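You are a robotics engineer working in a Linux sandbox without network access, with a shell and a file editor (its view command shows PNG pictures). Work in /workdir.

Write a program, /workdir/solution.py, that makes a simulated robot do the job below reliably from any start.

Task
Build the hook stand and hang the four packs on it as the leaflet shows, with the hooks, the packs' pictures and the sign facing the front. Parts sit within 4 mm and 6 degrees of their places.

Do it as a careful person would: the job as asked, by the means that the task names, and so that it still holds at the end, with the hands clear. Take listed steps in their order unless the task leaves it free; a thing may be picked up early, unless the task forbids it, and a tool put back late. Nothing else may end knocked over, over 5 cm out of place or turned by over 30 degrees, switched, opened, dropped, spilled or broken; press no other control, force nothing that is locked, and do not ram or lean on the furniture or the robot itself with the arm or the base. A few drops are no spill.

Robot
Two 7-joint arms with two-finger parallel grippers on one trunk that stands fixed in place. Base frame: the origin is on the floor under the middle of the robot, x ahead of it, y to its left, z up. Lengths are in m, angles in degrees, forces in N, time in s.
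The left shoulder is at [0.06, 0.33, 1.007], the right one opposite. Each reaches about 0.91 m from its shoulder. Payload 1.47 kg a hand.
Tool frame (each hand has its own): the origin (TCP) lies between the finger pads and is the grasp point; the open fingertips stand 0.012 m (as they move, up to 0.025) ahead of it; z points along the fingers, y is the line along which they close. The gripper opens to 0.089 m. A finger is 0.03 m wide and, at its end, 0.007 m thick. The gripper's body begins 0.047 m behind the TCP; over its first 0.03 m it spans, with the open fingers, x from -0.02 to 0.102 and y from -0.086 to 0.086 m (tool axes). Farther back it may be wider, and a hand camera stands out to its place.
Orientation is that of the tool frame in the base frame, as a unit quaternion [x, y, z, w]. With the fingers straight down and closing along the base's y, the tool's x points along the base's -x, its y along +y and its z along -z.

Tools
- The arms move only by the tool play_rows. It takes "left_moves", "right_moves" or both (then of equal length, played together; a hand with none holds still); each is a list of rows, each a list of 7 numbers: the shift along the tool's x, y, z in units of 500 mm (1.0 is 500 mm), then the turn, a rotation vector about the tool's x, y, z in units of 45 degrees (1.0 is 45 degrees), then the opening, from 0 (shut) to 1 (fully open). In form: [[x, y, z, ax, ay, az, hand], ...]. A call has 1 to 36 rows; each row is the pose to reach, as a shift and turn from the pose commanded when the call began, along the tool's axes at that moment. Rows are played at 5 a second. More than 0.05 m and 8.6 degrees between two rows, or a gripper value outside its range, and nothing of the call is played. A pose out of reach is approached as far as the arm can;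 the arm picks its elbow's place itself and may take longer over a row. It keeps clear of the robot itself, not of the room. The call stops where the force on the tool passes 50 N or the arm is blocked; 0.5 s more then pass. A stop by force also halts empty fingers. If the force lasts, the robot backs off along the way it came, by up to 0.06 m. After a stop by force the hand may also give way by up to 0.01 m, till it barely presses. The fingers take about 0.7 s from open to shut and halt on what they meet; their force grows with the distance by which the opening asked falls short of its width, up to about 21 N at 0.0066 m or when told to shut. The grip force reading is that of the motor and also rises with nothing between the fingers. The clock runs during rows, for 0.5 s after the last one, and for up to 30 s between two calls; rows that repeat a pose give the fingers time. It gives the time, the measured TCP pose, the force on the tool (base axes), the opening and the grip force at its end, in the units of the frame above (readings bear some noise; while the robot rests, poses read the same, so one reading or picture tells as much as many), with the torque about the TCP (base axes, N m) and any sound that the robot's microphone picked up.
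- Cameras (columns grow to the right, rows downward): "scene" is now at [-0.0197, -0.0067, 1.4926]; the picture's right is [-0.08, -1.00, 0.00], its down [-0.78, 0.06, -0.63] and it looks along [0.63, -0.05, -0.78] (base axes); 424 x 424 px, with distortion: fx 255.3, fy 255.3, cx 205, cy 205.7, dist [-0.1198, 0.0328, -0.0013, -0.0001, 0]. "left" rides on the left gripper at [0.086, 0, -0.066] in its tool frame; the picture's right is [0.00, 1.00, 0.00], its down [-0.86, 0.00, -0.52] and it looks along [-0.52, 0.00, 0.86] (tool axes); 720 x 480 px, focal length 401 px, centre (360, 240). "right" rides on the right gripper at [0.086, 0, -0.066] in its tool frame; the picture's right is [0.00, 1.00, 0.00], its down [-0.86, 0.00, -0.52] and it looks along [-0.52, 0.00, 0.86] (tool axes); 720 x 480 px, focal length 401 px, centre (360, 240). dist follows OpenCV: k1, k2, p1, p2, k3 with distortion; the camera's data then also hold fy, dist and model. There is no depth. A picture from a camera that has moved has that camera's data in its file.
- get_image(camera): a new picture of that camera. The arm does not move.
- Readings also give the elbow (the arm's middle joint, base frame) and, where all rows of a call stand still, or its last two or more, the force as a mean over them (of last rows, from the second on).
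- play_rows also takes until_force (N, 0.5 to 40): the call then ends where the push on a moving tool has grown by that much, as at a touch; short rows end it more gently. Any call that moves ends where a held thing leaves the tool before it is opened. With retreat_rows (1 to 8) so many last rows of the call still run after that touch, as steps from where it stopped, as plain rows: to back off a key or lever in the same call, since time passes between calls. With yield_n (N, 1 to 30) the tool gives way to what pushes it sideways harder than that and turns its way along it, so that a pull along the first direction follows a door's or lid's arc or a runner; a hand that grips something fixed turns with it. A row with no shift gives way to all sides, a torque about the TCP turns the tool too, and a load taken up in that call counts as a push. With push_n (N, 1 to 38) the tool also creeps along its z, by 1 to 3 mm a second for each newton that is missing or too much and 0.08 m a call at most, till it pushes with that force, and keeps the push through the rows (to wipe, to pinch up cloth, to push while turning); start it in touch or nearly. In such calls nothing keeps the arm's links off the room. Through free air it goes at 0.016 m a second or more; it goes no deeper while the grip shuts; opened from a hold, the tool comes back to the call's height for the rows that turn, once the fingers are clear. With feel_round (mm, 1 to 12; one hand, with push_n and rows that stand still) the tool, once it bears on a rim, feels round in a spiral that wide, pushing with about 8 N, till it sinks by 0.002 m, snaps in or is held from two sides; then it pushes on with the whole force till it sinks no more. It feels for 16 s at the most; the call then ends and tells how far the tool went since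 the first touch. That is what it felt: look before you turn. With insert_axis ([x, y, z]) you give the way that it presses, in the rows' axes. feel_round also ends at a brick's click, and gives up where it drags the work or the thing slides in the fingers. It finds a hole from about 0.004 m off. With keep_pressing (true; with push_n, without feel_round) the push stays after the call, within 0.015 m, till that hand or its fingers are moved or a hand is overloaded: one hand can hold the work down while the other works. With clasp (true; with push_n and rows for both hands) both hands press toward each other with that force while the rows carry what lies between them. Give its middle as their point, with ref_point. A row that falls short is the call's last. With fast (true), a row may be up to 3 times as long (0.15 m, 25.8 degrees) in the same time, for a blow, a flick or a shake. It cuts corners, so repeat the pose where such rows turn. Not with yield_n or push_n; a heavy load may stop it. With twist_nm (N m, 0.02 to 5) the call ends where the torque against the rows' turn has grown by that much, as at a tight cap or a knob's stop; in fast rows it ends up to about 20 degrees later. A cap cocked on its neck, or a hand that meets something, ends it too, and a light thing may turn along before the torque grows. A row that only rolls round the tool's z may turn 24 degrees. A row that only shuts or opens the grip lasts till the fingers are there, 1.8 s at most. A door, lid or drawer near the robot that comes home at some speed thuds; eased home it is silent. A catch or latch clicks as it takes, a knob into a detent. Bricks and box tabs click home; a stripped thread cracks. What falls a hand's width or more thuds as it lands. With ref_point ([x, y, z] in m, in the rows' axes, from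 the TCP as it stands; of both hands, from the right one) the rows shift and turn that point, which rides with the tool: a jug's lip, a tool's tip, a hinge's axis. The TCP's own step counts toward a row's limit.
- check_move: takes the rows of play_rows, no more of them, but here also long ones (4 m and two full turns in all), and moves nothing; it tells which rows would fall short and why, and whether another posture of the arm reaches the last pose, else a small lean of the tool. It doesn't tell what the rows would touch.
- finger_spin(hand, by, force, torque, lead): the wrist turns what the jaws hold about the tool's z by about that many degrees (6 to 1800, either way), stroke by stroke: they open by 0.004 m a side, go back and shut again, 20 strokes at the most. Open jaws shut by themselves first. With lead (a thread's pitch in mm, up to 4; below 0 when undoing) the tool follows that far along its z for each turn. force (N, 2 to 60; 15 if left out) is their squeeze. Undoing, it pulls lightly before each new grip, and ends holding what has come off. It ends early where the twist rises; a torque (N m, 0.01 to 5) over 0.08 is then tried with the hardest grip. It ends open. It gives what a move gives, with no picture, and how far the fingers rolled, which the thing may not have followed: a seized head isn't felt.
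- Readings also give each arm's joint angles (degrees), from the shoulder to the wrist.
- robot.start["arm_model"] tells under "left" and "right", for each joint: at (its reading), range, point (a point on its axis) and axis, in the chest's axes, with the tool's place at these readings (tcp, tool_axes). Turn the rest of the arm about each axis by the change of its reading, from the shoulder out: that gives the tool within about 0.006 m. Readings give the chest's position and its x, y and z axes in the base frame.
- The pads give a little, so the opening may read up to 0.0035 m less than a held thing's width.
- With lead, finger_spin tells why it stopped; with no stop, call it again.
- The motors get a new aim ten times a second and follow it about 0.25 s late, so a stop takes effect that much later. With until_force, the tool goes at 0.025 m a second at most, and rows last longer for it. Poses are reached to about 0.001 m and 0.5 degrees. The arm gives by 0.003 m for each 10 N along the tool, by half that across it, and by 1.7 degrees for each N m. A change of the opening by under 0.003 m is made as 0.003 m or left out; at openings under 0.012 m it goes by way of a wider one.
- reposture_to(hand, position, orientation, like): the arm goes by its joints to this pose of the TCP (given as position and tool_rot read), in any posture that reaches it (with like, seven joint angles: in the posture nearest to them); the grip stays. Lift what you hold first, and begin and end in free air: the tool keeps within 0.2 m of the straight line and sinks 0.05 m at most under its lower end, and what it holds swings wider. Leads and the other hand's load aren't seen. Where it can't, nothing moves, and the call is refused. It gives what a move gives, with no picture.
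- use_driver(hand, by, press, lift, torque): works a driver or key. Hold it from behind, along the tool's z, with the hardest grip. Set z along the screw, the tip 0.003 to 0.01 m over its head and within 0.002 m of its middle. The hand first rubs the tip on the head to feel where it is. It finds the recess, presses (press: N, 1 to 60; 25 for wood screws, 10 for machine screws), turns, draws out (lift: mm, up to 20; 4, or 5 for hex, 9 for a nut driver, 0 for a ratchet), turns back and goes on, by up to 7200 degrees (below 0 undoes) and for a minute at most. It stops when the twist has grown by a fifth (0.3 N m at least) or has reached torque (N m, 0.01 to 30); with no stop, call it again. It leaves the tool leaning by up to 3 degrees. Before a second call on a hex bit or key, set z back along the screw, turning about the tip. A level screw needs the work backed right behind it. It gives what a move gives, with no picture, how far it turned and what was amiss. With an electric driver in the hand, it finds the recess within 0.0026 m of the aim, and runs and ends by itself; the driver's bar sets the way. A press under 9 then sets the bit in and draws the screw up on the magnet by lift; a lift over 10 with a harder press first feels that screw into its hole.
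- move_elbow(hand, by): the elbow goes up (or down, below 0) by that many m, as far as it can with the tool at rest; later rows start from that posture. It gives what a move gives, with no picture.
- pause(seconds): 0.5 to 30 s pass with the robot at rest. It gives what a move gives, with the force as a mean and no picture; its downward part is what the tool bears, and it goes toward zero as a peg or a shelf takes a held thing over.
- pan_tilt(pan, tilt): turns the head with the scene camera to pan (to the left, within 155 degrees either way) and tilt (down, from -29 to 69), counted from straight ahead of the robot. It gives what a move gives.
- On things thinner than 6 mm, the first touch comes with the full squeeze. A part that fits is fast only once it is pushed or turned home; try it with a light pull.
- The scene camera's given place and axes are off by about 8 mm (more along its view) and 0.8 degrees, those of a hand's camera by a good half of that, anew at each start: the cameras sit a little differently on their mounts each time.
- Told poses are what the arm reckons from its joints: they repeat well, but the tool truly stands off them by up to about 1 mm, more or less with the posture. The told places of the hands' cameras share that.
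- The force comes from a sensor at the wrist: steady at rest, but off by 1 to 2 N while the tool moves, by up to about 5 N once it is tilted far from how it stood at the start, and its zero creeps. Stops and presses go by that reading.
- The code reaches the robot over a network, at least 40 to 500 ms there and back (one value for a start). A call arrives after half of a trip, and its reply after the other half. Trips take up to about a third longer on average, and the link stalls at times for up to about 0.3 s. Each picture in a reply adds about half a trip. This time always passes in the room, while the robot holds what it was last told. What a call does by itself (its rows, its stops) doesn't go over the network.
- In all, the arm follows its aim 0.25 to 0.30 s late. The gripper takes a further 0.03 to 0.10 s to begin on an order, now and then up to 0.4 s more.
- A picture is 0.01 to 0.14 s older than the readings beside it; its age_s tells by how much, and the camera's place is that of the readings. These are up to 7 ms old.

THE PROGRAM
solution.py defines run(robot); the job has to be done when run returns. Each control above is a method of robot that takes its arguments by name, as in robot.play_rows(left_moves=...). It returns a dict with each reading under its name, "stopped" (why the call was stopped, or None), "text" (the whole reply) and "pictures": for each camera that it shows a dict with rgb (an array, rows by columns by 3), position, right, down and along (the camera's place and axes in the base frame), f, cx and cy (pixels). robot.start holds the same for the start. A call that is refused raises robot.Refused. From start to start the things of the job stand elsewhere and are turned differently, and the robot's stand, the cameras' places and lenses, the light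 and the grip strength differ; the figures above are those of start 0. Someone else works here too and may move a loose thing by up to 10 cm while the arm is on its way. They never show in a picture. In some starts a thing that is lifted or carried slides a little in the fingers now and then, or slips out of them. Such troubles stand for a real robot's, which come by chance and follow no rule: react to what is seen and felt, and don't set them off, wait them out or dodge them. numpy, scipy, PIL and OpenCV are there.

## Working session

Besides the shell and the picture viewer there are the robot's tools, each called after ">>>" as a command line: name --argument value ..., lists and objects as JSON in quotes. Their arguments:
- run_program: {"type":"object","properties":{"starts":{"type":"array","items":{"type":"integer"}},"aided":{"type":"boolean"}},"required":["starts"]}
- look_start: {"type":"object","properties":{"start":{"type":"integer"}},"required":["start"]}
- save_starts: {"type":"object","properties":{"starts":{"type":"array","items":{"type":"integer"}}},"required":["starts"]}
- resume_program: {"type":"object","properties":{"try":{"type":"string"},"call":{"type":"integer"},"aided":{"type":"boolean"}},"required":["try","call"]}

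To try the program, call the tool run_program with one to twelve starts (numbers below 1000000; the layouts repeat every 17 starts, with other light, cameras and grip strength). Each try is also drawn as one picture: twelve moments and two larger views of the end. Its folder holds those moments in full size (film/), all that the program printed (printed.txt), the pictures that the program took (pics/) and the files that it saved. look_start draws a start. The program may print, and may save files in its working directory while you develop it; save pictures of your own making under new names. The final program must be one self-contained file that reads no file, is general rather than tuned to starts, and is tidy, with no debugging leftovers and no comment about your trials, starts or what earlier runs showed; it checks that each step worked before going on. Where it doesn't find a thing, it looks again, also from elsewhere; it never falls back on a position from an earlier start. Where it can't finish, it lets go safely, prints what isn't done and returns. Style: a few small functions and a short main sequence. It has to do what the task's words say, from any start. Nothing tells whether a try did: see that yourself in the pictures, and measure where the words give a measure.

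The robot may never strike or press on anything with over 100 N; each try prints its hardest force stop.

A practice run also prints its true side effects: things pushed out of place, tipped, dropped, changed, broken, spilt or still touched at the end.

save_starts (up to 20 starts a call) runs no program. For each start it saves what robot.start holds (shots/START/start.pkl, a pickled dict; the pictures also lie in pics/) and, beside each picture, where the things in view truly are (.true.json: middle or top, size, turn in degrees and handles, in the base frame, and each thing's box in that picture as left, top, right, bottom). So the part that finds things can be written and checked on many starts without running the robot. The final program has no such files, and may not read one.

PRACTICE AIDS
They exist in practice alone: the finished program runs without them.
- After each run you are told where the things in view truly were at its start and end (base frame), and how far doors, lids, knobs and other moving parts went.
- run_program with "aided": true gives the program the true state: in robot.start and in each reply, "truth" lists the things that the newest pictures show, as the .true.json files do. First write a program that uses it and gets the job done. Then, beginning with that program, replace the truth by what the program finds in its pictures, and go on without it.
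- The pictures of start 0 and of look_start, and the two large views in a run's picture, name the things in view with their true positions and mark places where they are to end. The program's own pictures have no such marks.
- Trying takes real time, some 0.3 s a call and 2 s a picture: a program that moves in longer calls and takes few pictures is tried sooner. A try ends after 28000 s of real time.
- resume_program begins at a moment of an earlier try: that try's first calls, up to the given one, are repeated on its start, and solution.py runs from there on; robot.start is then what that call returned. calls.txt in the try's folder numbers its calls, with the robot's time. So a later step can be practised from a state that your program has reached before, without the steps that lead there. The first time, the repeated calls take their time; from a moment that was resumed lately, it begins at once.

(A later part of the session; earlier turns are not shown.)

View /workdir/tmp/a.png

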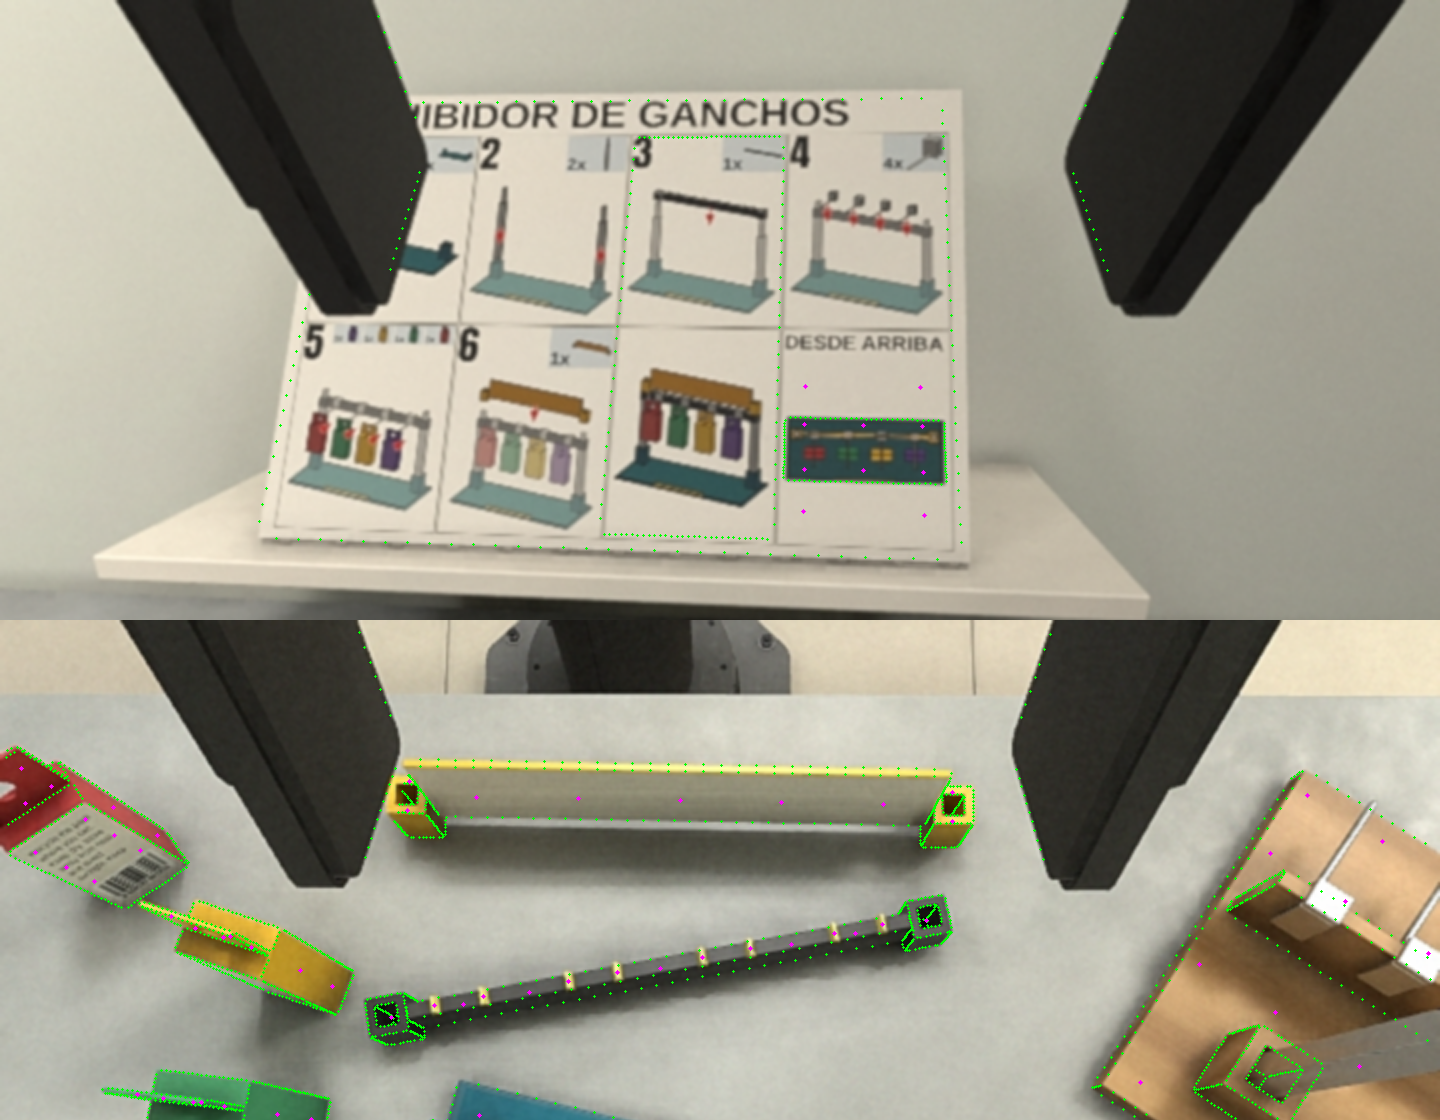

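```bash
cd /workdir && ls -la . src dev runs | head -100 && cat src/1_shapes.py
```

```text
.:
total 44
drwxr-xr-x  9 agent agent 4096 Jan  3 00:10 .
drwxr-xr-x 22 root  root  4096 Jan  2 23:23 ..
drwxr-xr-x  2 agent agent 4096 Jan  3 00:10 dev
drwxr-xr-x  2 agent agent 4096 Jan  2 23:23 pics
drwxr-xr-x 16 agent agent 4096 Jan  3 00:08 runs
drwxr-xr-x 19 agent agent 4096 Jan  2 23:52 shots
-rw-r--r--  1 agent agent 6054 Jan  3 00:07 solution.py
drwxr-xr-x  2 agent agent 4096 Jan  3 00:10 src
drwxr-xr-x  3 agent agent 4096 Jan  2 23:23 start0
drwxr-xr-x  2 agent agent 4096 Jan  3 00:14 tmp

dev:
total 40
drwxr-xr-x 2 agent agent 4096 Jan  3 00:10 .
drwxr-xr-x 9 agent agent 4096 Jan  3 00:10 ..
-rw-r--r-- 1 agent agent  417 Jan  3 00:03 crop.py
-rw-r--r-- 1 agent agent 1847 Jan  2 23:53 lib0.py
-rw-r--r-- 1 agent agent 3543 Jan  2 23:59 lib1.py
-rw-r--r-- 1 agent agent 8056 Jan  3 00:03 measure.py
-rw-r--r-- 1 agent agent  410 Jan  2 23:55 mont.py
-rw-r--r-- 1 agent agent 1594 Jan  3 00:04 ortho.py
-rw-r--r-- 1 agent agent 3483 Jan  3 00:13 t_survey.py

runs:
total 64
drwxr-xr-x 16 agent agent 4096 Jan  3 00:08 .
drwxr-xr-x  9 agent agent 4096 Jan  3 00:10 ..
drwxr-xr-x  3 agent agent 4096 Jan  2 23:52 002_start1
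drwxr-xr-x  4 agent agent 4096 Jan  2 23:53 003_start0
drwxr-xr-x  4 agent agent 4096 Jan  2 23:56 004_start0
drwxr-xr-x  4 agent agent 4096 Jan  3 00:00 005_start0
drwxr-xr-x  4 agent agent 4096 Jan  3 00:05 006_start11
drwxr-xr-x  4 agent agent 4096 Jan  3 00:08 007_start0
drwxr-xr-x  4 agent agent 4096 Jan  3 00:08 007_start1
drwxr-xr-x  4 agent agent 4096 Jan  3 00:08 007_start2
drwxr-xr-x  4 agent agent 4096 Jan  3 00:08 007_start3
drwxr-xr-x  4 agent agent 4096 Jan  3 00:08 007_start4
drwxr-xr-x  4 agent agent 4096 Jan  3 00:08 007_start5
drwxr-xr-x  4 agent agent 4096 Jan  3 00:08 007_start6
drwxr-xr-x  4 agent agent 4096 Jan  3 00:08 007_start7
drwxr-xr-x  4 agent agent 4096 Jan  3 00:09 007_start8

src:
total 32
drwxr-xr-x 2 agent agent  4096 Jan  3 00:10 .
drwxr-xr-x 9 agent agent  4096 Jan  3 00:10 ..
-rw-r--r-- 1 agent agent 10438 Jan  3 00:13 1_shapes.py
-rw-r--r-- 1 agent agent 11435 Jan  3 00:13 2_vision.py
"""Builds the hook stand and hangs the four packs in the leaflet's order.

Every thing has a box model. Its pose is found by fitting the model's edges to the hand cameras'
pictures, and the same models keep the arms clear of the table, the shelf and the other things.
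Poses are 4x4 matrices in metres; models are written in millimetres, with their front toward -y.
"""
from functools import cached_property, lru_cache
from itertools import product

import cv2
import numpy as np
from numpy.linalg import inv, norm
from scipy.spatial import cKDTree
from scipy.spatial.transform import Rotation

MM = 0.001
TABLE = 0.74
OPEN = 0.0888
COLOURS = ('pale', 'black', 'red', 'wood', 'yellow', 'green', 'teal', 'purple')
PACKS = ('red', 'yellow', 'green', 'purple')


class Trouble(Exception):
    """A step did not work."""


# ---------------------------------------------------------------- geometry

def pose(rotation=np.eye(3), place=(0, 0, 0)):
    result = np.eye(4)
    result[:3, :3], result[:3, 3] = rotation, place
    return result


def shift(x=0.0, y=0.0, z=0.0):
    return pose(place=(x, y, z))


def turn(axis, degrees):
    return pose(cv2.Rodrigues(np.radians(degrees) * np.eye(3)['xyz'.index(axis)])[0])


def apply(frame, points):
    return points @ frame[:3, :3].T + frame[:3, 3]


def rotvec(rotation):
    return Rotation.from_matrix(rotation[:3, :3]).as_rotvec()


def apart(a, b):
    """The distance (m) and the angle (degrees) between two poses."""
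    return norm(a[:3, 3] - b[:3, 3]), np.degrees(norm(rotvec(a[:3, :3].T @ b[:3, :3])))


def box_distance(boxes, points):
    """For each point, how far it is outside the nearest box (below 0 inside)."""
    low, high = boxes.T[..., None]
    along = np.ascontiguousarray(points.T)[:, None]
    return np.maximum(low - along, along - high).max(0).min(0)


def hidden(boxes, points, eye):
    """Which points the boxes hide from the eye."""
    length = norm(points - eye, axis=1)
    rays = np.ascontiguousarray((points - eye).T) / length + 1e-12
    a, b = (boxes.T - eye[:, None])[..., None] / rays[:, None]
    enter, leave = np.minimum(a, b).max(0), np.maximum(a, b).min(0)
    return (np.minimum(leave, length) - np.maximum(enter, 0) > 0.2 * MM).any(0)


# ---------------------------------------------------------------- models

def as_boxes(rows):
    return np.array(rows, float).reshape(-1, 3, 2) * MM


def tube(x, y, outer, inner, low, high):
    return [(x - outer, x - inner, y - outer, y + outer, low, high),
            (x + inner, x + outer, y - outer, y + outer, low, high),
            (x - inner, x + inner, y - outer, y - inner, low, high),
            (x - inner, x + inner, y + inner, y + outer, low, high)]


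def outline(*corners):
    return [(a, b, 0) for a, b in zip(corners, corners[1:] + corners[:1])]


def patch(colour, xs, ys, zs, normal=(0, 0, 0)):
    return [(*point, *normal, COLOURS.index(colour)) for point in product(xs, ys, zs)]


def line_samples(a, b, radius=0.0):
    """Rows of point, direction and (for the side of a round rod) signed radius."""
    count = int(np.clip(norm(b - a) / (2 * MM), 1, 30))
    points = np.linspace(a, b, count + 2)[1:-1]
    return np.c_[points, np.tile([*(b - a) / norm(b - a), radius], (count, 1))]


def box_edges(boxes):
    """Samples of the edges of a union of boxes, without its flat seams."""
    for box, axis, ends in product(boxes, range(3), product((0, 1), repeat=2)):
        across = [(axis + 1) % 3, (axis + 2) % 3]
        a, b = box[:, 0].copy(), box[:, 1].copy()
        a[across] = b[across] = box[across, ends]
        rows = line_samples(a, b)
        filled = sum(box_distance(boxes, rows[:, :3] + np.array(side) @ np.eye(3)[across]) < 0
                     for side in product((-0.3 * MM, 0.3 * MM), repeat=2))
        yield rows[filled % 2 == 1]


def box_skin(box, spacing):
    axes = [np.linspace(low, high, int((high - low) / spacing) + 2) for low, high in box]
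    points = np.stack(np.meshgrid(*axes), -1).reshape(-1, 3)
    return points[box_distance(box[None], points) > -1e-6]


class Shape:
    """boxes: its body. bulk: more of it, with no edges to fit. lines: printed or round edges.

    spots: points of known colour, each seen from the side of its normal; the first leads searches.
    grips: (point between the pads, closing axis, width, how far the fingertips pass that point).
    twins: how many turns about its z leave it the same.
    """

    def __init__(self, boxes=(), bulk=(), lines=(), spots=(), grips=(), twins=1, spacing=5):
        self.boxes = as_boxes([*boxes, *bulk])
        self.opaque = as_boxes(boxes)
        drawn = [line_samples(np.array(a) * MM, np.array(b) * MM, r * MM) for a, b, r in lines]
        self.edges = np.vstack([*box_edges(self.opaque), *drawn])
        self.spots = np.array(spots, float).reshape(-1, 7) * ([MM] * 3 + [1] * 4)
        self.skin = np.vstack([box_skin(box, spacing * MM) for box in self.boxes] or [self.edges[:, :3]])
        self.middle = (self.skin.min(0) + self.skin.max(0)) / 2
        self.grips = [(np.array(at) * MM, axis, width * MM, past * MM) for at, axis, width, past in grips]
        self.twins = [turn('z', 360 * k / twins) for k in range(twins)]


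def pack_shape(colour):
    hole = [(5 * np.cos(a), 0, 85 + 5 * np.sin(a)) for a in np.radians(range(0, 360, 20))]
    return Shape([(-20, 20, -12, 12, 0, 70), (-20, 20, -1, 1, 70, 97)], lines=outline(*hole),
                 spots=patch(colour, [0, -13, 13], [0], [73]) + patch(colour, [-13, 13], [0], [88])
                 + patch(colour, [-20], [0], [15, 45], (-1, 0, 0))
                 + patch(colour, [20], [0], [15, 45], (1, 0, 0))
                 + patch(colour, [-15, 15], [-12], [5, 21, 50], (0, -1, 0))
                 + patch('pale', [-13, 13], [12], [28, 45, 62], (0, 1, 0)),
                 grips=[((0, 0, 72), 'x', 40, 17)])


def on_leaflet(right, up):
    """A point of the leaning sheet, from its middle."""
    return right, up * np.cos(np.radians(54.3)), 276 + up * np.sin(np.radians(54.3))


def leaflet_frame(left, right, low, high):
    return outline(*(on_leaflet(*at) for at in ((left, low), (right, low), (right, high), (left, high))))


RIBS = (21, -21, 45, -45, 87, -87, 111, -111)
ROD = np.array([(0, -7.5, -16), (0, -68, -10.7)])
PLAN = (108, 203, -116, -76)
BASE = Shape([(-155, 155, -65, 65, 0, 6.5), (-60, 60, -65, -61, 6.5, 12.5),
              *tube(-135, 30, 12.2, 9.5, 6.5, 50), *tube(135, 30, 12.2, 9.5, 6.5, 50)],
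             lines=outline((-61, -56, 7), (61, -56, 7), (61, -27, 7), (-61, -27, 7)),
             spots=patch('yellow', [0, -30, 30, -55, 55], [-31], [7])
             + patch('teal', [-140, -85, 85, 140], [-50, 0, 50], [7]) + patch('teal', [-40, 0, 40], [35], [7]))
BOARD = Shape([(-100, 100, -100, 100, 0, 11.7), (-95, 95, -19, -11, 11.7, 50),
               *tube(-45, 60, 17, 9.8, 11.7, 37), *tube(45, 60, 17, 9.8, 11.7, 37)],
              spots=patch('wood', [0, -48, 48, -92, 92], [-88, -50, 20], [12]) + patch('wood', [-85, 0, 85], [88], [12]))
POST = Shape([(-7.8, 7.8, -7.8, 7.8, 0, 159.5), (-4.8, 4.8, -4.8, 4.8, 159.5, 202)],
             spots=patch('pale', [0], [0], [196, 170, 140]), twins=4,
             grips=[((0, 0, 186), axis, 10, 18) for axis in 'xy'])
BAR = Shape([(-125.5, 125.5, -4, 4, 1, 21), *tube(-135, 0, 9.5, 5.4, 0, 22), *tube(135, 0, 9.5, 5.4, 0, 22)],
            bulk=[(x - 2, x + 2, -4, 4, 21, 26) for x in RIBS],
            spots=patch('yellow', RIBS, [0], [23]) + patch('black', [-135, -99, -66, 0, 66, 99, 135], [0], [16]),
            grips=[((0, 0, 13), 'y', 8, 9)], twins=2)
SIGN = Shape([(-125.4, 125.4, -1.7, 1.7, 8.3, 58), *tube(-135, 0, 9.6, 5.4, 0, 28), *tube(135, 0, 9.6, 5.4, 0, 28)],
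             spots=patch('yellow', [135, -135], [7.5, -7.5], [26])
             + patch('yellow', [-118, -50, 0, 50, 118], [-1.7], [52], (0, -1, 0))
             + patch('pale', [-100, -50, 0, 50, 100], [1.7], [30], (0, 1, 0)),
             grips=[((0, 0, 42), 'y', 3.4, 18)])
HOOK = Shape([(-9, 9, -7.4, 7.4, 0, 2.8), (-9, 9, -7.4, -4.5, -21, 0), (-9, 9, 4.5, 7.4, -14, 0)],
             bulk=[(-2, 2, -28, -7.4, -18, -12), (-2, 2, -48, -28, -16, -10), (-2, 2, -68, -48, -14.5, -8.5)],
             lines=[(*ROD, 1.7), (*ROD, -1.7)], spots=patch('pale', [0], [0], [2.8]),
             grips=[((0, 0, -4), 'y', 15, 7)])
LEAFLET = Shape(bulk=[(-320, 320, -130, 110, 115, 145), (-900, 900, 95, 110, 0, 700),
                      *((-215, 215, -110 + 24 * k, -70 + 24 * k, 140 + 33 * k, 175 + 33 * k) for k in range(8))],
                lines=leaflet_frame(-210, 210, -161, 161) + leaflet_frame(*PLAN) + leaflet_frame(0, 103, -152, 130),
                spots=[row for at in product((155, 120, 190), (-109, -80)) for row in patch('teal', *zip(on_leaflet(*at)))]
                + [row for at in product((120, 190), (-135, -55)) for row in patch('pale', *zip(on_leaflet(*at)))],
                spacing=18)
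PADS = Shape(lines=[line for y in (-44.4, 44.4)
                    for line in (((-11, y, 10), (11, y, 10), 0), ((-14, y, 7), (-14, y, -14), 0))])


def fingertip(width):
    """How far the fingertips stand ahead of the TCP; they swing on links of 55 mm."""
    return np.sqrt(0.055 ** 2 - (width / 2 - 0.009) ** 2) - 0.030


@lru_cache(maxsize=None)
def hand_boxes(width):
    """The fingers, the gripper's body and, last, the camera, in the tool frame."""
    inner, tip = width / 2 / MM, fingertip(width) / MM
    finger = [(-15, 15, inner, inner + 7, tip - 10, tip),
              (-15, 15, inner, inner + 12.5, tip - 40, tip - 10),
              (-15, 15, inner, inner + 25, tip - 52, tip - 40),
              (-15, 15, min(inner, 38), min(inner + 50, 87), -90, tip - 52)]
    mirrored = [(x0, x1, -y1, -y0, z0, z1) for x0, x1, y0, y1, z0, z1 in finger]
    return as_boxes([*finger, *mirrored, (-29, 29, -54, 54, -90, -47), (-38, 38, -54, 54, -190, -90),
                     (-60, -33, -20, 20, -123, -80), (35, 85, -8, 8, -128, -85), (72, 112, -17, 17, -100, -61)])


class Part:
    """A thing of the job. Its pose is in the base frame or, while held, in its holder's tool frame."""

    def __init__(self, name, shape, where=None, holder=None):
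        self.name, self.shape, self.pose, self.holder = name, shape, where, holder

    @property
    def world(self):
        return self.holder.tool @ self.pose if self.holder else self.pose

    @property
    def middle(self):
        return apply(self.world, self.shape.middle)
```

```bash
cd /workdir && cat src/2_vision.py
```

```text
# ---------------------------------------------------------------- seeing

# How far a fit expects a pose to be off: shifts (m), then turns (rad), in the axes that carry it.
ON_TABLE = (0.01, 0.01, 0.0003, 0.001, 0.001, 0.1)
FIXED = (1e-6,) * 6
MOUNTED = (0.006,) * 3 + (0.012,) * 3


def camera_pose(picture):
    axes = np.array([picture['right'], picture['down'], picture['along']]).T
    return pose(Rotation.from_matrix(axes).as_matrix(), picture['position'])


class View:
    """One picture of a hand's camera, with the parts that may hide each other in it."""

    def __init__(self, arm, picture, parts):
        self.arm, self.parts, self.width = arm, parts, arm.width
        self.tool = camera_pose(picture) @ inv(arm.told_mount)
        self.focal, self.centre = picture['f'], np.array([picture['cx'], picture['cy']]) - 0.5
        self.image = cv2.GaussianBlur(np.float32(picture['rgb']), (0, 0), 0.7)

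    @property
    def camera(self):
        return self.tool @ self.arm.mount

    @cached_property
    def colours(self):
        """Each pixel's index in COLOURS, with the table taken as grey."""
        hue, saturation, value = cv2.split(cv2.cvtColor(self.image / self.arm.grey, cv2.COLOR_RGB2HSV))
        names = np.array([2, 3, 4, 5, 6, 7, 2])[np.digitize(hue, (14, 35, 85, 172, 230, 325))]
        names[saturation < 0.3] = 0
        names[(value < 0.56) & (saturation < 0.4)] = 1
        return names

    @cached_property
    def edge_distance(self):
        """For eight directions, each pixel's distance to an edge that faces that way."""
        dx, dy = cv2.Sobel(self.image, -1, 1, 0), cv2.Sobel(self.image, -1, 0, 1)
        facing = np.arctan2(2 * (dx * dy).sum(2), (dx * dx - dy * dy).sum(2)) / 2
        edges = cv2.Canny(np.uint8(self.image), 14, 28, L2gradient=True) > 0
        return np.array([cv2.distanceTransform(np.uint8(~edges | (abs(np.sin(facing - k * np.pi / 8)) > 0.35)),
                                               cv2.DIST_L2, 3) for k in range(8)])

    def carrier(self, part):
        """From the frame that the part's pose is given in to the camera's."""
        if part.holder is self.arm:
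            return inv(self.arm.mount)
        return inv(self.camera) @ (part.holder.tool if part.holder else np.eye(4))

    def pixels(self, points):
        return points[..., :2] / np.maximum(points[..., 2:], 1e-3) * self.focal + self.centre

    def lookup(self, points):
        """The rows and columns of points in the camera's frame, and which are in the picture."""
        exact = np.rint(self.pixels(points)).astype(int)
        inside = np.clip(exact, 3, np.array(self.image.shape[1::-1]) - 4)
        return inside[..., 1], inside[..., 0], (inside == exact).all(-1)

    def visible(self, points, blockers):
        """Which points are in the picture and, if any blockers are given, not behind them or the fingers."""
        seen = self.lookup(points)[2]
        solids = [(part.shape.opaque, inv(self.carrier(part) @ part.pose))
                  for part in blockers if part.pose is not None]
        if blockers:
            solids.append((hand_boxes(self.width)[:9] + np.array([-0.5, 0.5]) * MM, self.arm.mount))
        for boxes, frame in solids:
            seen[seen] = ~hidden(boxes, apply(frame, points[seen]), frame[:3, 3])
        return seen

    def model_edges(self, part, blockers, every=1):
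        """The part's edge points in sight, in the camera's frame, and their normals in the picture."""
        frame, edges = self.carrier(part) @ part.pose, part.shape.edges[::every]
        points = apply(frame, edges[:, :3])
        side = np.cross(points, edges[:, 3:6] @ frame[:3, :3].T)
        length = norm(side, axis=1, keepdims=True) + 1e-12
        points = points + edges[:, 6:] * side / length
        seen = self.visible(points, blockers) & (length[:, 0] > 0.2 * norm(points, axis=1))
        return points[seen], side[seen, :2] / norm(side[seen, :2], axis=1, keepdims=True)

    def model_spots(self, part, blockers):
        frame, spots = self.carrier(part) @ part.pose, part.shape.spots
        points = apply(frame, spots[:, :3])
        toward = -(spots[:, 3:6] @ frame[:3, :3].T * points).sum(1) / norm(points, axis=1)
        seen = self.visible(points, [other for other in blockers if other is not part])
        seen &= (toward > 0.2) | ~spots[:, 3:6].any(1)
        return points[seen], spots[seen, 6]

    def edge_offsets(self, points, normals, radius):
        """How many pixels along its normal each point is from an edge of the picture (nan: none)."""
        steps = np.arange(-radius - 1, radius + 1.1, 0.5)
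        lines = self.pixels(points)[:, None] + normals[:, None] * steps[:, None]
        tangents = normals[:, None, ::-1] * (1, -1)
        a, b, c = (cv2.remap(self.image, np.float32(lines + tangents * k), None, cv2.INTER_CUBIC,
                             borderMode=cv2.BORDER_REPLICATE) for k in (-1.5, 0, 1.5))
        profile = (a + b + c) / 3
        slope = norm(profile[:, 2:] - profile[:, :-2], axis=2)
        before, at, after = slope[:, :-2], slope[:, 1:-1], slope[:, 2:]
        peaks = (at > before) & (at >= after) & (at > 3.5) & (at > norm(c - a, axis=2)[:, 2:-2] / 2)
        offsets = steps[2:-2] + (after - before) / np.maximum(8 * at - 4 * (before + after), 1e-6)
        merit = peaks * np.minimum(at, 4 * radius) * np.exp(-(steps[2:-2] / radius) ** 2)
        return np.where(peaks.any(1), offsets[np.arange(len(points)), merit.argmax(1)], np.nan)


def edge_equations(part, view, radius):
    """The edges' offsets, and how they change as the part and as the camera shift and turn."""
    points, normals = view.model_edges(part, [] if part.shape is PADS else view.parts)
    offsets = view.edge_offsets(points, normals, radius) if len(points) else np.zeros(0)
    found = np.isfinite(offsets)
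    points, normals, depth = points[found], normals[found], points[found, 2:]
    slope = np.c_[normals, -(normals * points[:, :2] / depth).sum(1)] * view.focal / depth
    carrier = view.carrier(part)
    lever = points - apply(carrier, pivot(part))
    by_part = np.c_[slope @ carrier[:3, :3], np.cross(lever, slope) @ carrier[:3, :3]]
    return offsets[found], by_part, -np.c_[slope, np.cross(points, slope)]


def pivot(part):
    return np.array([0, 0, 0.01]) if part.holder else part.pose[:3, 3]


def nudge(step, about=np.zeros(3)):
    return shift(*(about + step[:3])) @ pose(cv2.Rodrigues(step[3:])[0]) @ shift(*-about)


def fit(slack, views, radii=(6, 4, 3, 2.5)):
    """Moves the keys of slack (parts, and arms for their cameras) till models and pictures agree."""
    slots = {key: slice(6 * k, 6 * k + 6) for k, key in enumerate(slack)}
    scale = np.concatenate(list(slack.values()))
    moved = np.zeros(len(scale))
    for radius in radii:
        blocks = []
        for part, view in product((key for key in slack if isinstance(key, Part)), views):
            offsets, by_part, by_camera = edge_equations(part, view, radius)
            block = np.zeros((len(offsets), len(scale) + 1))
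            block[:, slots[part]], block[:, -1] = by_part, offsets
            if view.arm in slots:
                block[:, slots[view.arm]] = by_camera
            blocks.append(block)
        slopes, offsets = np.vstack(blocks)[:, :-1] * scale, np.vstack(blocks)[:, -1]
        step = np.zeros(len(scale))
        for tolerance in radius * np.geomspace(1, 0.25, 6):
            weights = (1 + ((offsets - slopes @ step) / tolerance) ** 2) ** -2 / (radius / 2) ** 2
            step = np.linalg.solve(slopes.T * weights @ slopes + np.eye(len(scale)),
                                   slopes.T @ (weights * offsets) - moved)
        moved += step
        for key, slot in slots.items():
            if isinstance(key, Part):
                key.pose = nudge((step * scale)[slot], pivot(key)) @ key.pose
            else:
                key.mount = key.mount @ nudge((step * scale)[slot])


def agreement(part, views):
    """From 0 to 1, how well the pictures bear out the part's edges and colours; 0 if out of sight."""
    edges, spots = [], []
    for view in views:
        points, normals = view.model_edges(part, view.parts)
        if len(points):
            edges.extend(abs(view.edge_offsets(points, normals, 2.5)) < 1.3)
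        points, colours = view.model_spots(part, view.parts)
        spots.extend(view.colours[view.lookup(points)[:2]] == colours)
    return sum(edges) / max(len(edges), 0.33 * len(part.shape.edges)) * (sum(spots) + 1) / (len(spots) + 1)


def lead_places(part, view, height, near, reach):
    """Places at that height where the part's leading spot may be, in tiles of 10 cm."""
    rows, columns = np.nonzero(view.colours == part.shape.spots[0, 6])
    rays = np.c_[(np.c_[columns, rows] - view.centre) / view.focal, np.ones(len(rows))] @ view.camera[:3, :3].T
    rays = rays[rays[:, 2] < -0.05]
    places = view.camera[:2, 3] + rays[:, :2] * (height - view.camera[2, 3]) / rays[:, 2:]
    cells = np.unique(np.rint(places[(abs(places - near[:2]) < reach).all(1)] / 0.004) @ (1, 1j)) * 0.004
    places = np.c_[cells.real, cells.imag, np.full(len(cells), height)]
    tiles = np.rint((places[:, :2] - near[:2]) / 0.1) @ (1, 1j)
    return [places[tiles == tile] for tile in np.unique(tiles)]


def best_place(part, view, turned, places):
    """Of the places for the leading spot, the one where the part, so turned, looks most likely."""
    part.pose = shift(*(places.mean(0) - apply(turned, part.shape.spots[0, :3]))) @ turned
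    points, normals = view.model_edges(part, [part], 1 + len(part.shape.edges) // 150)
    spots, colours = view.model_spots(part, [])
    if len(points) < 20:
        return 0, part.pose
    moves = ((places - places.mean(0)) @ view.camera[:3, :3])[:, None]
    rows, columns, inside = view.lookup(spots + moves)
    colour = (((view.colours[rows, columns] == colours) & inside).sum(1) + 1) / (len(spots) + 1)
    facing = np.rint(np.arctan2(normals[:, 1], normals[:, 0]) * 8 / np.pi).astype(int) % 8
    rows, columns, inside = view.lookup(points + moves)
    miss = view.edge_distance[facing, rows, columns] * points[:, 2] / view.focal
    score = colour * (inside * np.maximum(1 - miss / 0.008, 0)).mean(1)
    return score.max(), shift(*(places[score.argmax()] - places.mean(0))) @ part.pose


def search(part, views, rests, near, reach, swing=180):
    """Puts the part where it agrees best with the last picture, within reach of near; gives the agreement.

    rests are the ways in which it may lie; each is tried at all headings within swing degrees.
    """
    shape, guesses = part.shape, []
    swing = min(swing, 180 if len(rests) > 1 else 180 / len(shape.twins))
    for rest in rests:
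        step = np.clip(0.8 / norm(np.ptp(apply(rest, shape.edges[:, :3])[:, :2], axis=0)), 4, 12)
        for places in lead_places(part, views[-1], apply(rest, shape.spots[0, :3])[2], near, reach):
            guesses += [best_place(part, views[-1], turn('z', yaw) @ rest, places)
                        for yaw in np.arange(-swing, swing, step)]
    poses = [where for _, where in sorted(guesses, key=lambda guess: -guess[0])[:10]]
    best = 0, None
    for part.pose in poses + [where @ turn('z', 180) for where in poses[:2]]:
        fit({part: ON_TABLE}, views, (8, 5, 3, 2.5))
        best = max(best, (agreement(part, views), part.pose), key=lambda guess: guess[0])
    part.pose = best[1]
    return best[0]
```

```bash
cd /workdir && cat dev/t_survey.py dev/lib0.py dev/lib1.py
```

```text
import pickle,sys,time
exec(open('src/1_shapes.py').read()+open('src/2_vision.py').read())
np.set_printoptions(suppress=True,linewidth=160,precision=1)
class A: pass
def load(i):
    S=pickle.load(open(f'runs/007_start{i}/survey.pkl','rb')); arms={}; parts=[]; views=[]
    for s in('left','right'):
        a=arms[s]=A(); a.width=OPEN; a.tool=pose(Rotation.from_quat(S[0][s+'_tool_rot']).as_matrix(),S[0][s+'_position'])
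        a.told_mount=a.mount=inv(a.tool)@camera_pose(S[0]['pictures'][s])
    for r in S[1:]:
        s,p=list(r['pictures'].items())[0]; views.append(View(arms[s],p,parts))
    for s,k in(('left',2),('right',6)): arms[s].grey=np.median(views[k].image[:300],axis=(0,1))
    T={}
    for r in S:
        for t in r['truth']: T[t['name']]=t
    return arms,parts,views,T
NAMES=dict(base='stand base',board='parts board',bar='cross bar',sign='offer sign',red='hair tie pack',green='dental floss pack',yellow='plaster pack',purple='lip balm pack',leaflet='leaflet')
def err(p,T):
    t=T.get(NAMES[p.name])
    if t is None or p.pose is None: return '?'
    return '%.0f,%.0f,%.0f'%(*((p.pose[:2,3]-t['centre'][:2])*1000),(np.degrees(np.arctan2(p.pose[1,0],p.pose[0,0]))-t['yaw']+180)%360-180)

def overlay(v,parts,s=2):
    im=cv2.resize(np.uint8(v.image)[...,::-1],None,fx=s,fy=s,interpolation=cv2.INTER_CUBIC)
    for p in parts:
        if p.pose is None or (p.holder and p.holder is not v.arm): continue
        for u in v.pixels(v.model_edges(p,[] if p.shape is PADS else v.parts)[0]): cv2.circle(im,tuple(int(round(a)) for a in (u+.5)*s-.5),1,(0,255,0),-1)
        for u in v.pixels(v.model_spots(p,v.parts)[0]): cv2.circle(im,tuple(int(round(a)) for a in (u+.5)*s-.5),2,(255,0,255),-1)
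    return im[::-1,::-1]
def survey(i):
    arms,parts,views,T=load(i); pads=[]; t=time.time()
    for a in arms.values():
        pads.append(Part('pads',PADS,np.eye(4),a)); vs=[v for v in views if v.arm is a]
        fit({pads[-1]:FIXED,a:MOUNTED},vs,(35,25,12,6,3)); a.tool=shift(z=5)
    for n,sh,ks in [('base',BASE,(2,6)),('board',BOARD,(0,1)),('bar',BAR,(2,6,3,7)),('sign',SIGN,(0,4,3,7)),*[(c,pack_shape(c),(4,5,6)) for c in PACKS],('leaflet',LEAFLET,(8,))]:
        p=Part(n,sh); parts.append(p); sc=[]
        for k in ks:
            if n=='leaflet': s=search(p,[views[k]],[shift(z=TABLE)@turn('z',-90)],np.array([.95,-.15]),(.25,.35),12)
            else: s=search(p,[v for v in views[:8] if v is not views[k] and n!='base']+[views[k]],[shift(z=TABLE)],np.array([.62,0]),(.33,.7))
            sc.append(round(float(s),2))
            if s>.6: break
        if n=='base': fit({p:ON_TABLE,**{q:FIXED for q in pads},**{a:MOUNTED for a in arms.values()}},views[:8],(16,10,6,4,3))
        if n=='purple': fit({**{p:ON_TABLE for p in parts},**{q:FIXED for q in pads},**{a:MOUNTED for a in arms.values()}},views[:8],(4,3,2.5))
        print(f'{n} {sc} [{err(p,T)}]',end=' | ')
    print(round(time.time()-t),'s')
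    return arms,parts,views,T,pads
if __name__=='__main__':
  for i in map(int,sys.argv[1:]):
    arms,parts,views,T,pads=survey(i)
    for k in (2,6,8): cv2.imwrite(f'tmp/sv{i}_{k}.png',overlay(views[k],parts+pads))
    m={a:a.mount for a in arms.values()}
    fit({**{p:ON_TABLE for p in parts[:8]},**{a:MOUNTED for a in arms.values()}},views[:8],(4,3,2.5,2.5))
    print('   pads at',[(apply(a.mount@inv(m[a]),np.array([-.014,0,.01]))*1000) for a in m],[rotvec(a.mount@inv(m[a]))*1000 for a in m],[(inv(a.told_mount)@a.mount)[:3,3]*1000 for a in m])
import numpy as np, cv2, pickle, time, os
from scipy.spatial.transform import Rotation as Rot

def rz(a): return Rot.from_euler('z', a, degrees=True).as_matrix()
def ry(a): return Rot.from_euler('y', a, degrees=True).as_matrix()
def rx(a): return Rot.from_euler('x', a, degrees=True).as_matrix()
DOWN = np.diag([-1., 1., -1.])
def tool(yaw=0, pitch=0): return rz(yaw) @ ry(-pitch) @ DOWN

class Hand:
    def __init__(s, robot, side):
        s.robot, s.side, s.grip = robot, side, 1.0
        s.read(robot.start)
    def read(s, r):
        s.r = r
        s.p = np.array(r[s.side + '_position']); s.R = Rot.from_quat(r[s.side + '_tool_rot']).as_matrix()
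        s.f = np.array(r[s.side + '_wrist_force']); s.w = r[s.side + '_grip_width']
        return r
    def move(s, p=None, R=None, grip=None, step=0.04, turn=8, **kw):
        p = s.p if p is None else np.array(p, float); R = s.R if R is None else R
        if grip is not None: s.grip = grip
        d = s.R.T @ (p - s.p); w = Rot.from_matrix(s.R.T @ R).as_rotvec(degrees=True)
        n = int(max(1, np.ceil(np.linalg.norm(d) / step), np.ceil(np.linalg.norm(w) / turn)))
        n = min(n, 36)
        rows = [[*(d * k / n / .5), *(w * k / n / 45), s.grip] for k in range(1, n + 1)]
        r = s.read(s.robot.play_rows(**{s.side + '_moves': [[float(x) for x in q] for q in rows]}, **kw))
        print(s.side, 't', r['t'], 'err', np.round((s.p - p) * 1000, 1), 'f', s.f, 'w', s.w, r['stopped'], r[s.side + '_joint angles'])
        return r
    def look(s, target, dist, yaw=0, pitch=0):
        R = tool(yaw, pitch)
        cam = np.array(target) - R @ np.array([-.517, 0, .856]) * dist
        return s.move(cam - R @ np.array([.086, 0, -.066]), R)
    def snap(s, name):
        r = s.robot.get_image(camera=s.side)
        pickle.dump(r, open(name + '.pkl', 'wb'))
        return r
def pose(R=np.eye(3), p=(0, 0, 0)):
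    T = np.eye(4); T[:3, :3] = R; T[:3, 3] = p
    return T
def skew(v): return np.array([[0, -v[2], v[1]], [v[2], 0, -v[0]], [-v[1], v[0], 0]])
class Chain:
    def __init__(s, start, side):
        m = start['arm_model'][side]
        C, c = np.array(start['chest axes']).T, np.array(start['chest position'])
        s.zero = np.radians(m['at']); s.lo, s.hi = np.radians(m['range']).T
        s.pts = np.array(m['point']) @ C.T + c
        s.axes = np.array(m['axis']) @ C.T; s.axes /= np.linalg.norm(s.axes, axis=1)[:, None]
        s.K = np.array([skew(a) for a in s.axes]); s.K2 = s.K @ s.K
        s.tool = pose(Rot.from_quat(start[side + '_tool_rot']).as_matrix(), start[side + '_position'])
    def fk(s, q):
        d = (q - s.zero)[:, None, None]
        E = np.eye(3) + np.sin(d) * s.K + (1 - np.cos(d)) * s.K2
        R, p = np.eye(3), np.zeros(3); P, A = np.empty((7, 3)), np.empty((7, 3))
        for i in range(7):
            P[i], A[i] = R @ s.pts[i] + p, R @ s.axes[i]
            R = R @ E[i]; p = P[i] - R @ s.pts[i]
        return pose(R, p) @ s.tool, P, A
    def ik(s, T, q):
        q = q.copy(); lo, hi = s.lo + .1, s.hi - .1; lo[3] = np.radians(30)
        for it in range(40):
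            F, P, A = s.fk(q)
            e = np.r_[T[:3, 3] - F[:3, 3], .3 * cv2.Rodrigues(T[:3, :3] @ F[:3, :3].T)[0].ravel()]
            J = np.vstack([np.cross(A, F[:3, 3] - P).T, .3 * A.T])
            pull = np.zeros(7); w = np.zeros(7); w[2] = 1; pull[2] = -q[2]
            over = np.clip(q, lo + .2, hi - .2) - q; over[3] = 0
            w[over != 0] = 5; pull[over != 0] = over[over != 0]
            w = w * (.03 if it < 12 else .003)
            dq = np.linalg.solve(J.T @ J + np.diag(w * w) + (1e-5 + .3 * e @ e) * np.eye(7), J.T @ e + w * w * pull)
            q = np.clip(q + dq, lo, hi)
            if it > 12 and e @ e < 1e-7: return q
        return None
    def solve(s, T):
        a = T[:3, 3] - .247 * T[:3, 2] - s.pts[0]
        q = np.radians([0, 0, 0, 90, 0, 70, 0.]); q[0] = np.arctan2(a[1], a[0]) * s.axes[0, 2]
        F, P, A = s.fk(q)
        b = P[4] - P[0]; q[0] += (np.arctan2(a[1], a[0]) - np.arctan2(b[1], b[0])) * s.axes[0, 2]
        F, P, A = s.fk(q)
        D = F[:3, :3].T @ T[:3, :3]
        q[6] = np.arctan2(D[1, 0] - D[0, 1], D[0, 0] + D[1, 1]) * np.sign(A[6] @ F[:3, 2])
        return s.ik(T, q)
def go(h, p, R):
    q = h.chain.solve(pose(R, p))
    if q is None: print('no ik', p); return False
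    t0 = time.time()
    try:
        r = h.read(h.robot.reposture_to(hand=h.side, position=[float(x) for x in p], orientation=Rot.from_matrix(R).as_quat().tolist(), like=np.degrees(q).tolist()))
    except h.robot.Refused as e:
        print('refused', e, np.degrees(q).round()); return False
    qq = np.array(r[h.side + '_joint angles'])
    print(h.side, 't', r['t'], round(time.time() - t0, 1), 'err', np.round((h.p - p) * 1000, 1), r['stopped'], np.degrees(q).round(), (qq - np.degrees(q)).round(), 'fk', ((h.chain.fk(np.radians(qq))[0][:3, 3] - h.p) * 1000).round(1), list(r['pictures']))
    return True
def view(h, name, target, dist, yaw, pitch, up=0):
    R = tool(yaw, pitch)
    p = np.array(target) - R @ np.array([-.517, 0, .856]) * dist - R @ np.array([.086, 0, -.066])
    if go(h, p + [0, 0, up], R):
        if up: h.move(p, R)
        h.snap(name)
        r = pickle.load(open(name + '.pkl', 'rb')); r.update({k: v for k, v in h.r.items() if k not in r}); pickle.dump(r, open(name + '.pkl', 'wb'))
        if up: h.move(p + [0, 0, up], R)
```

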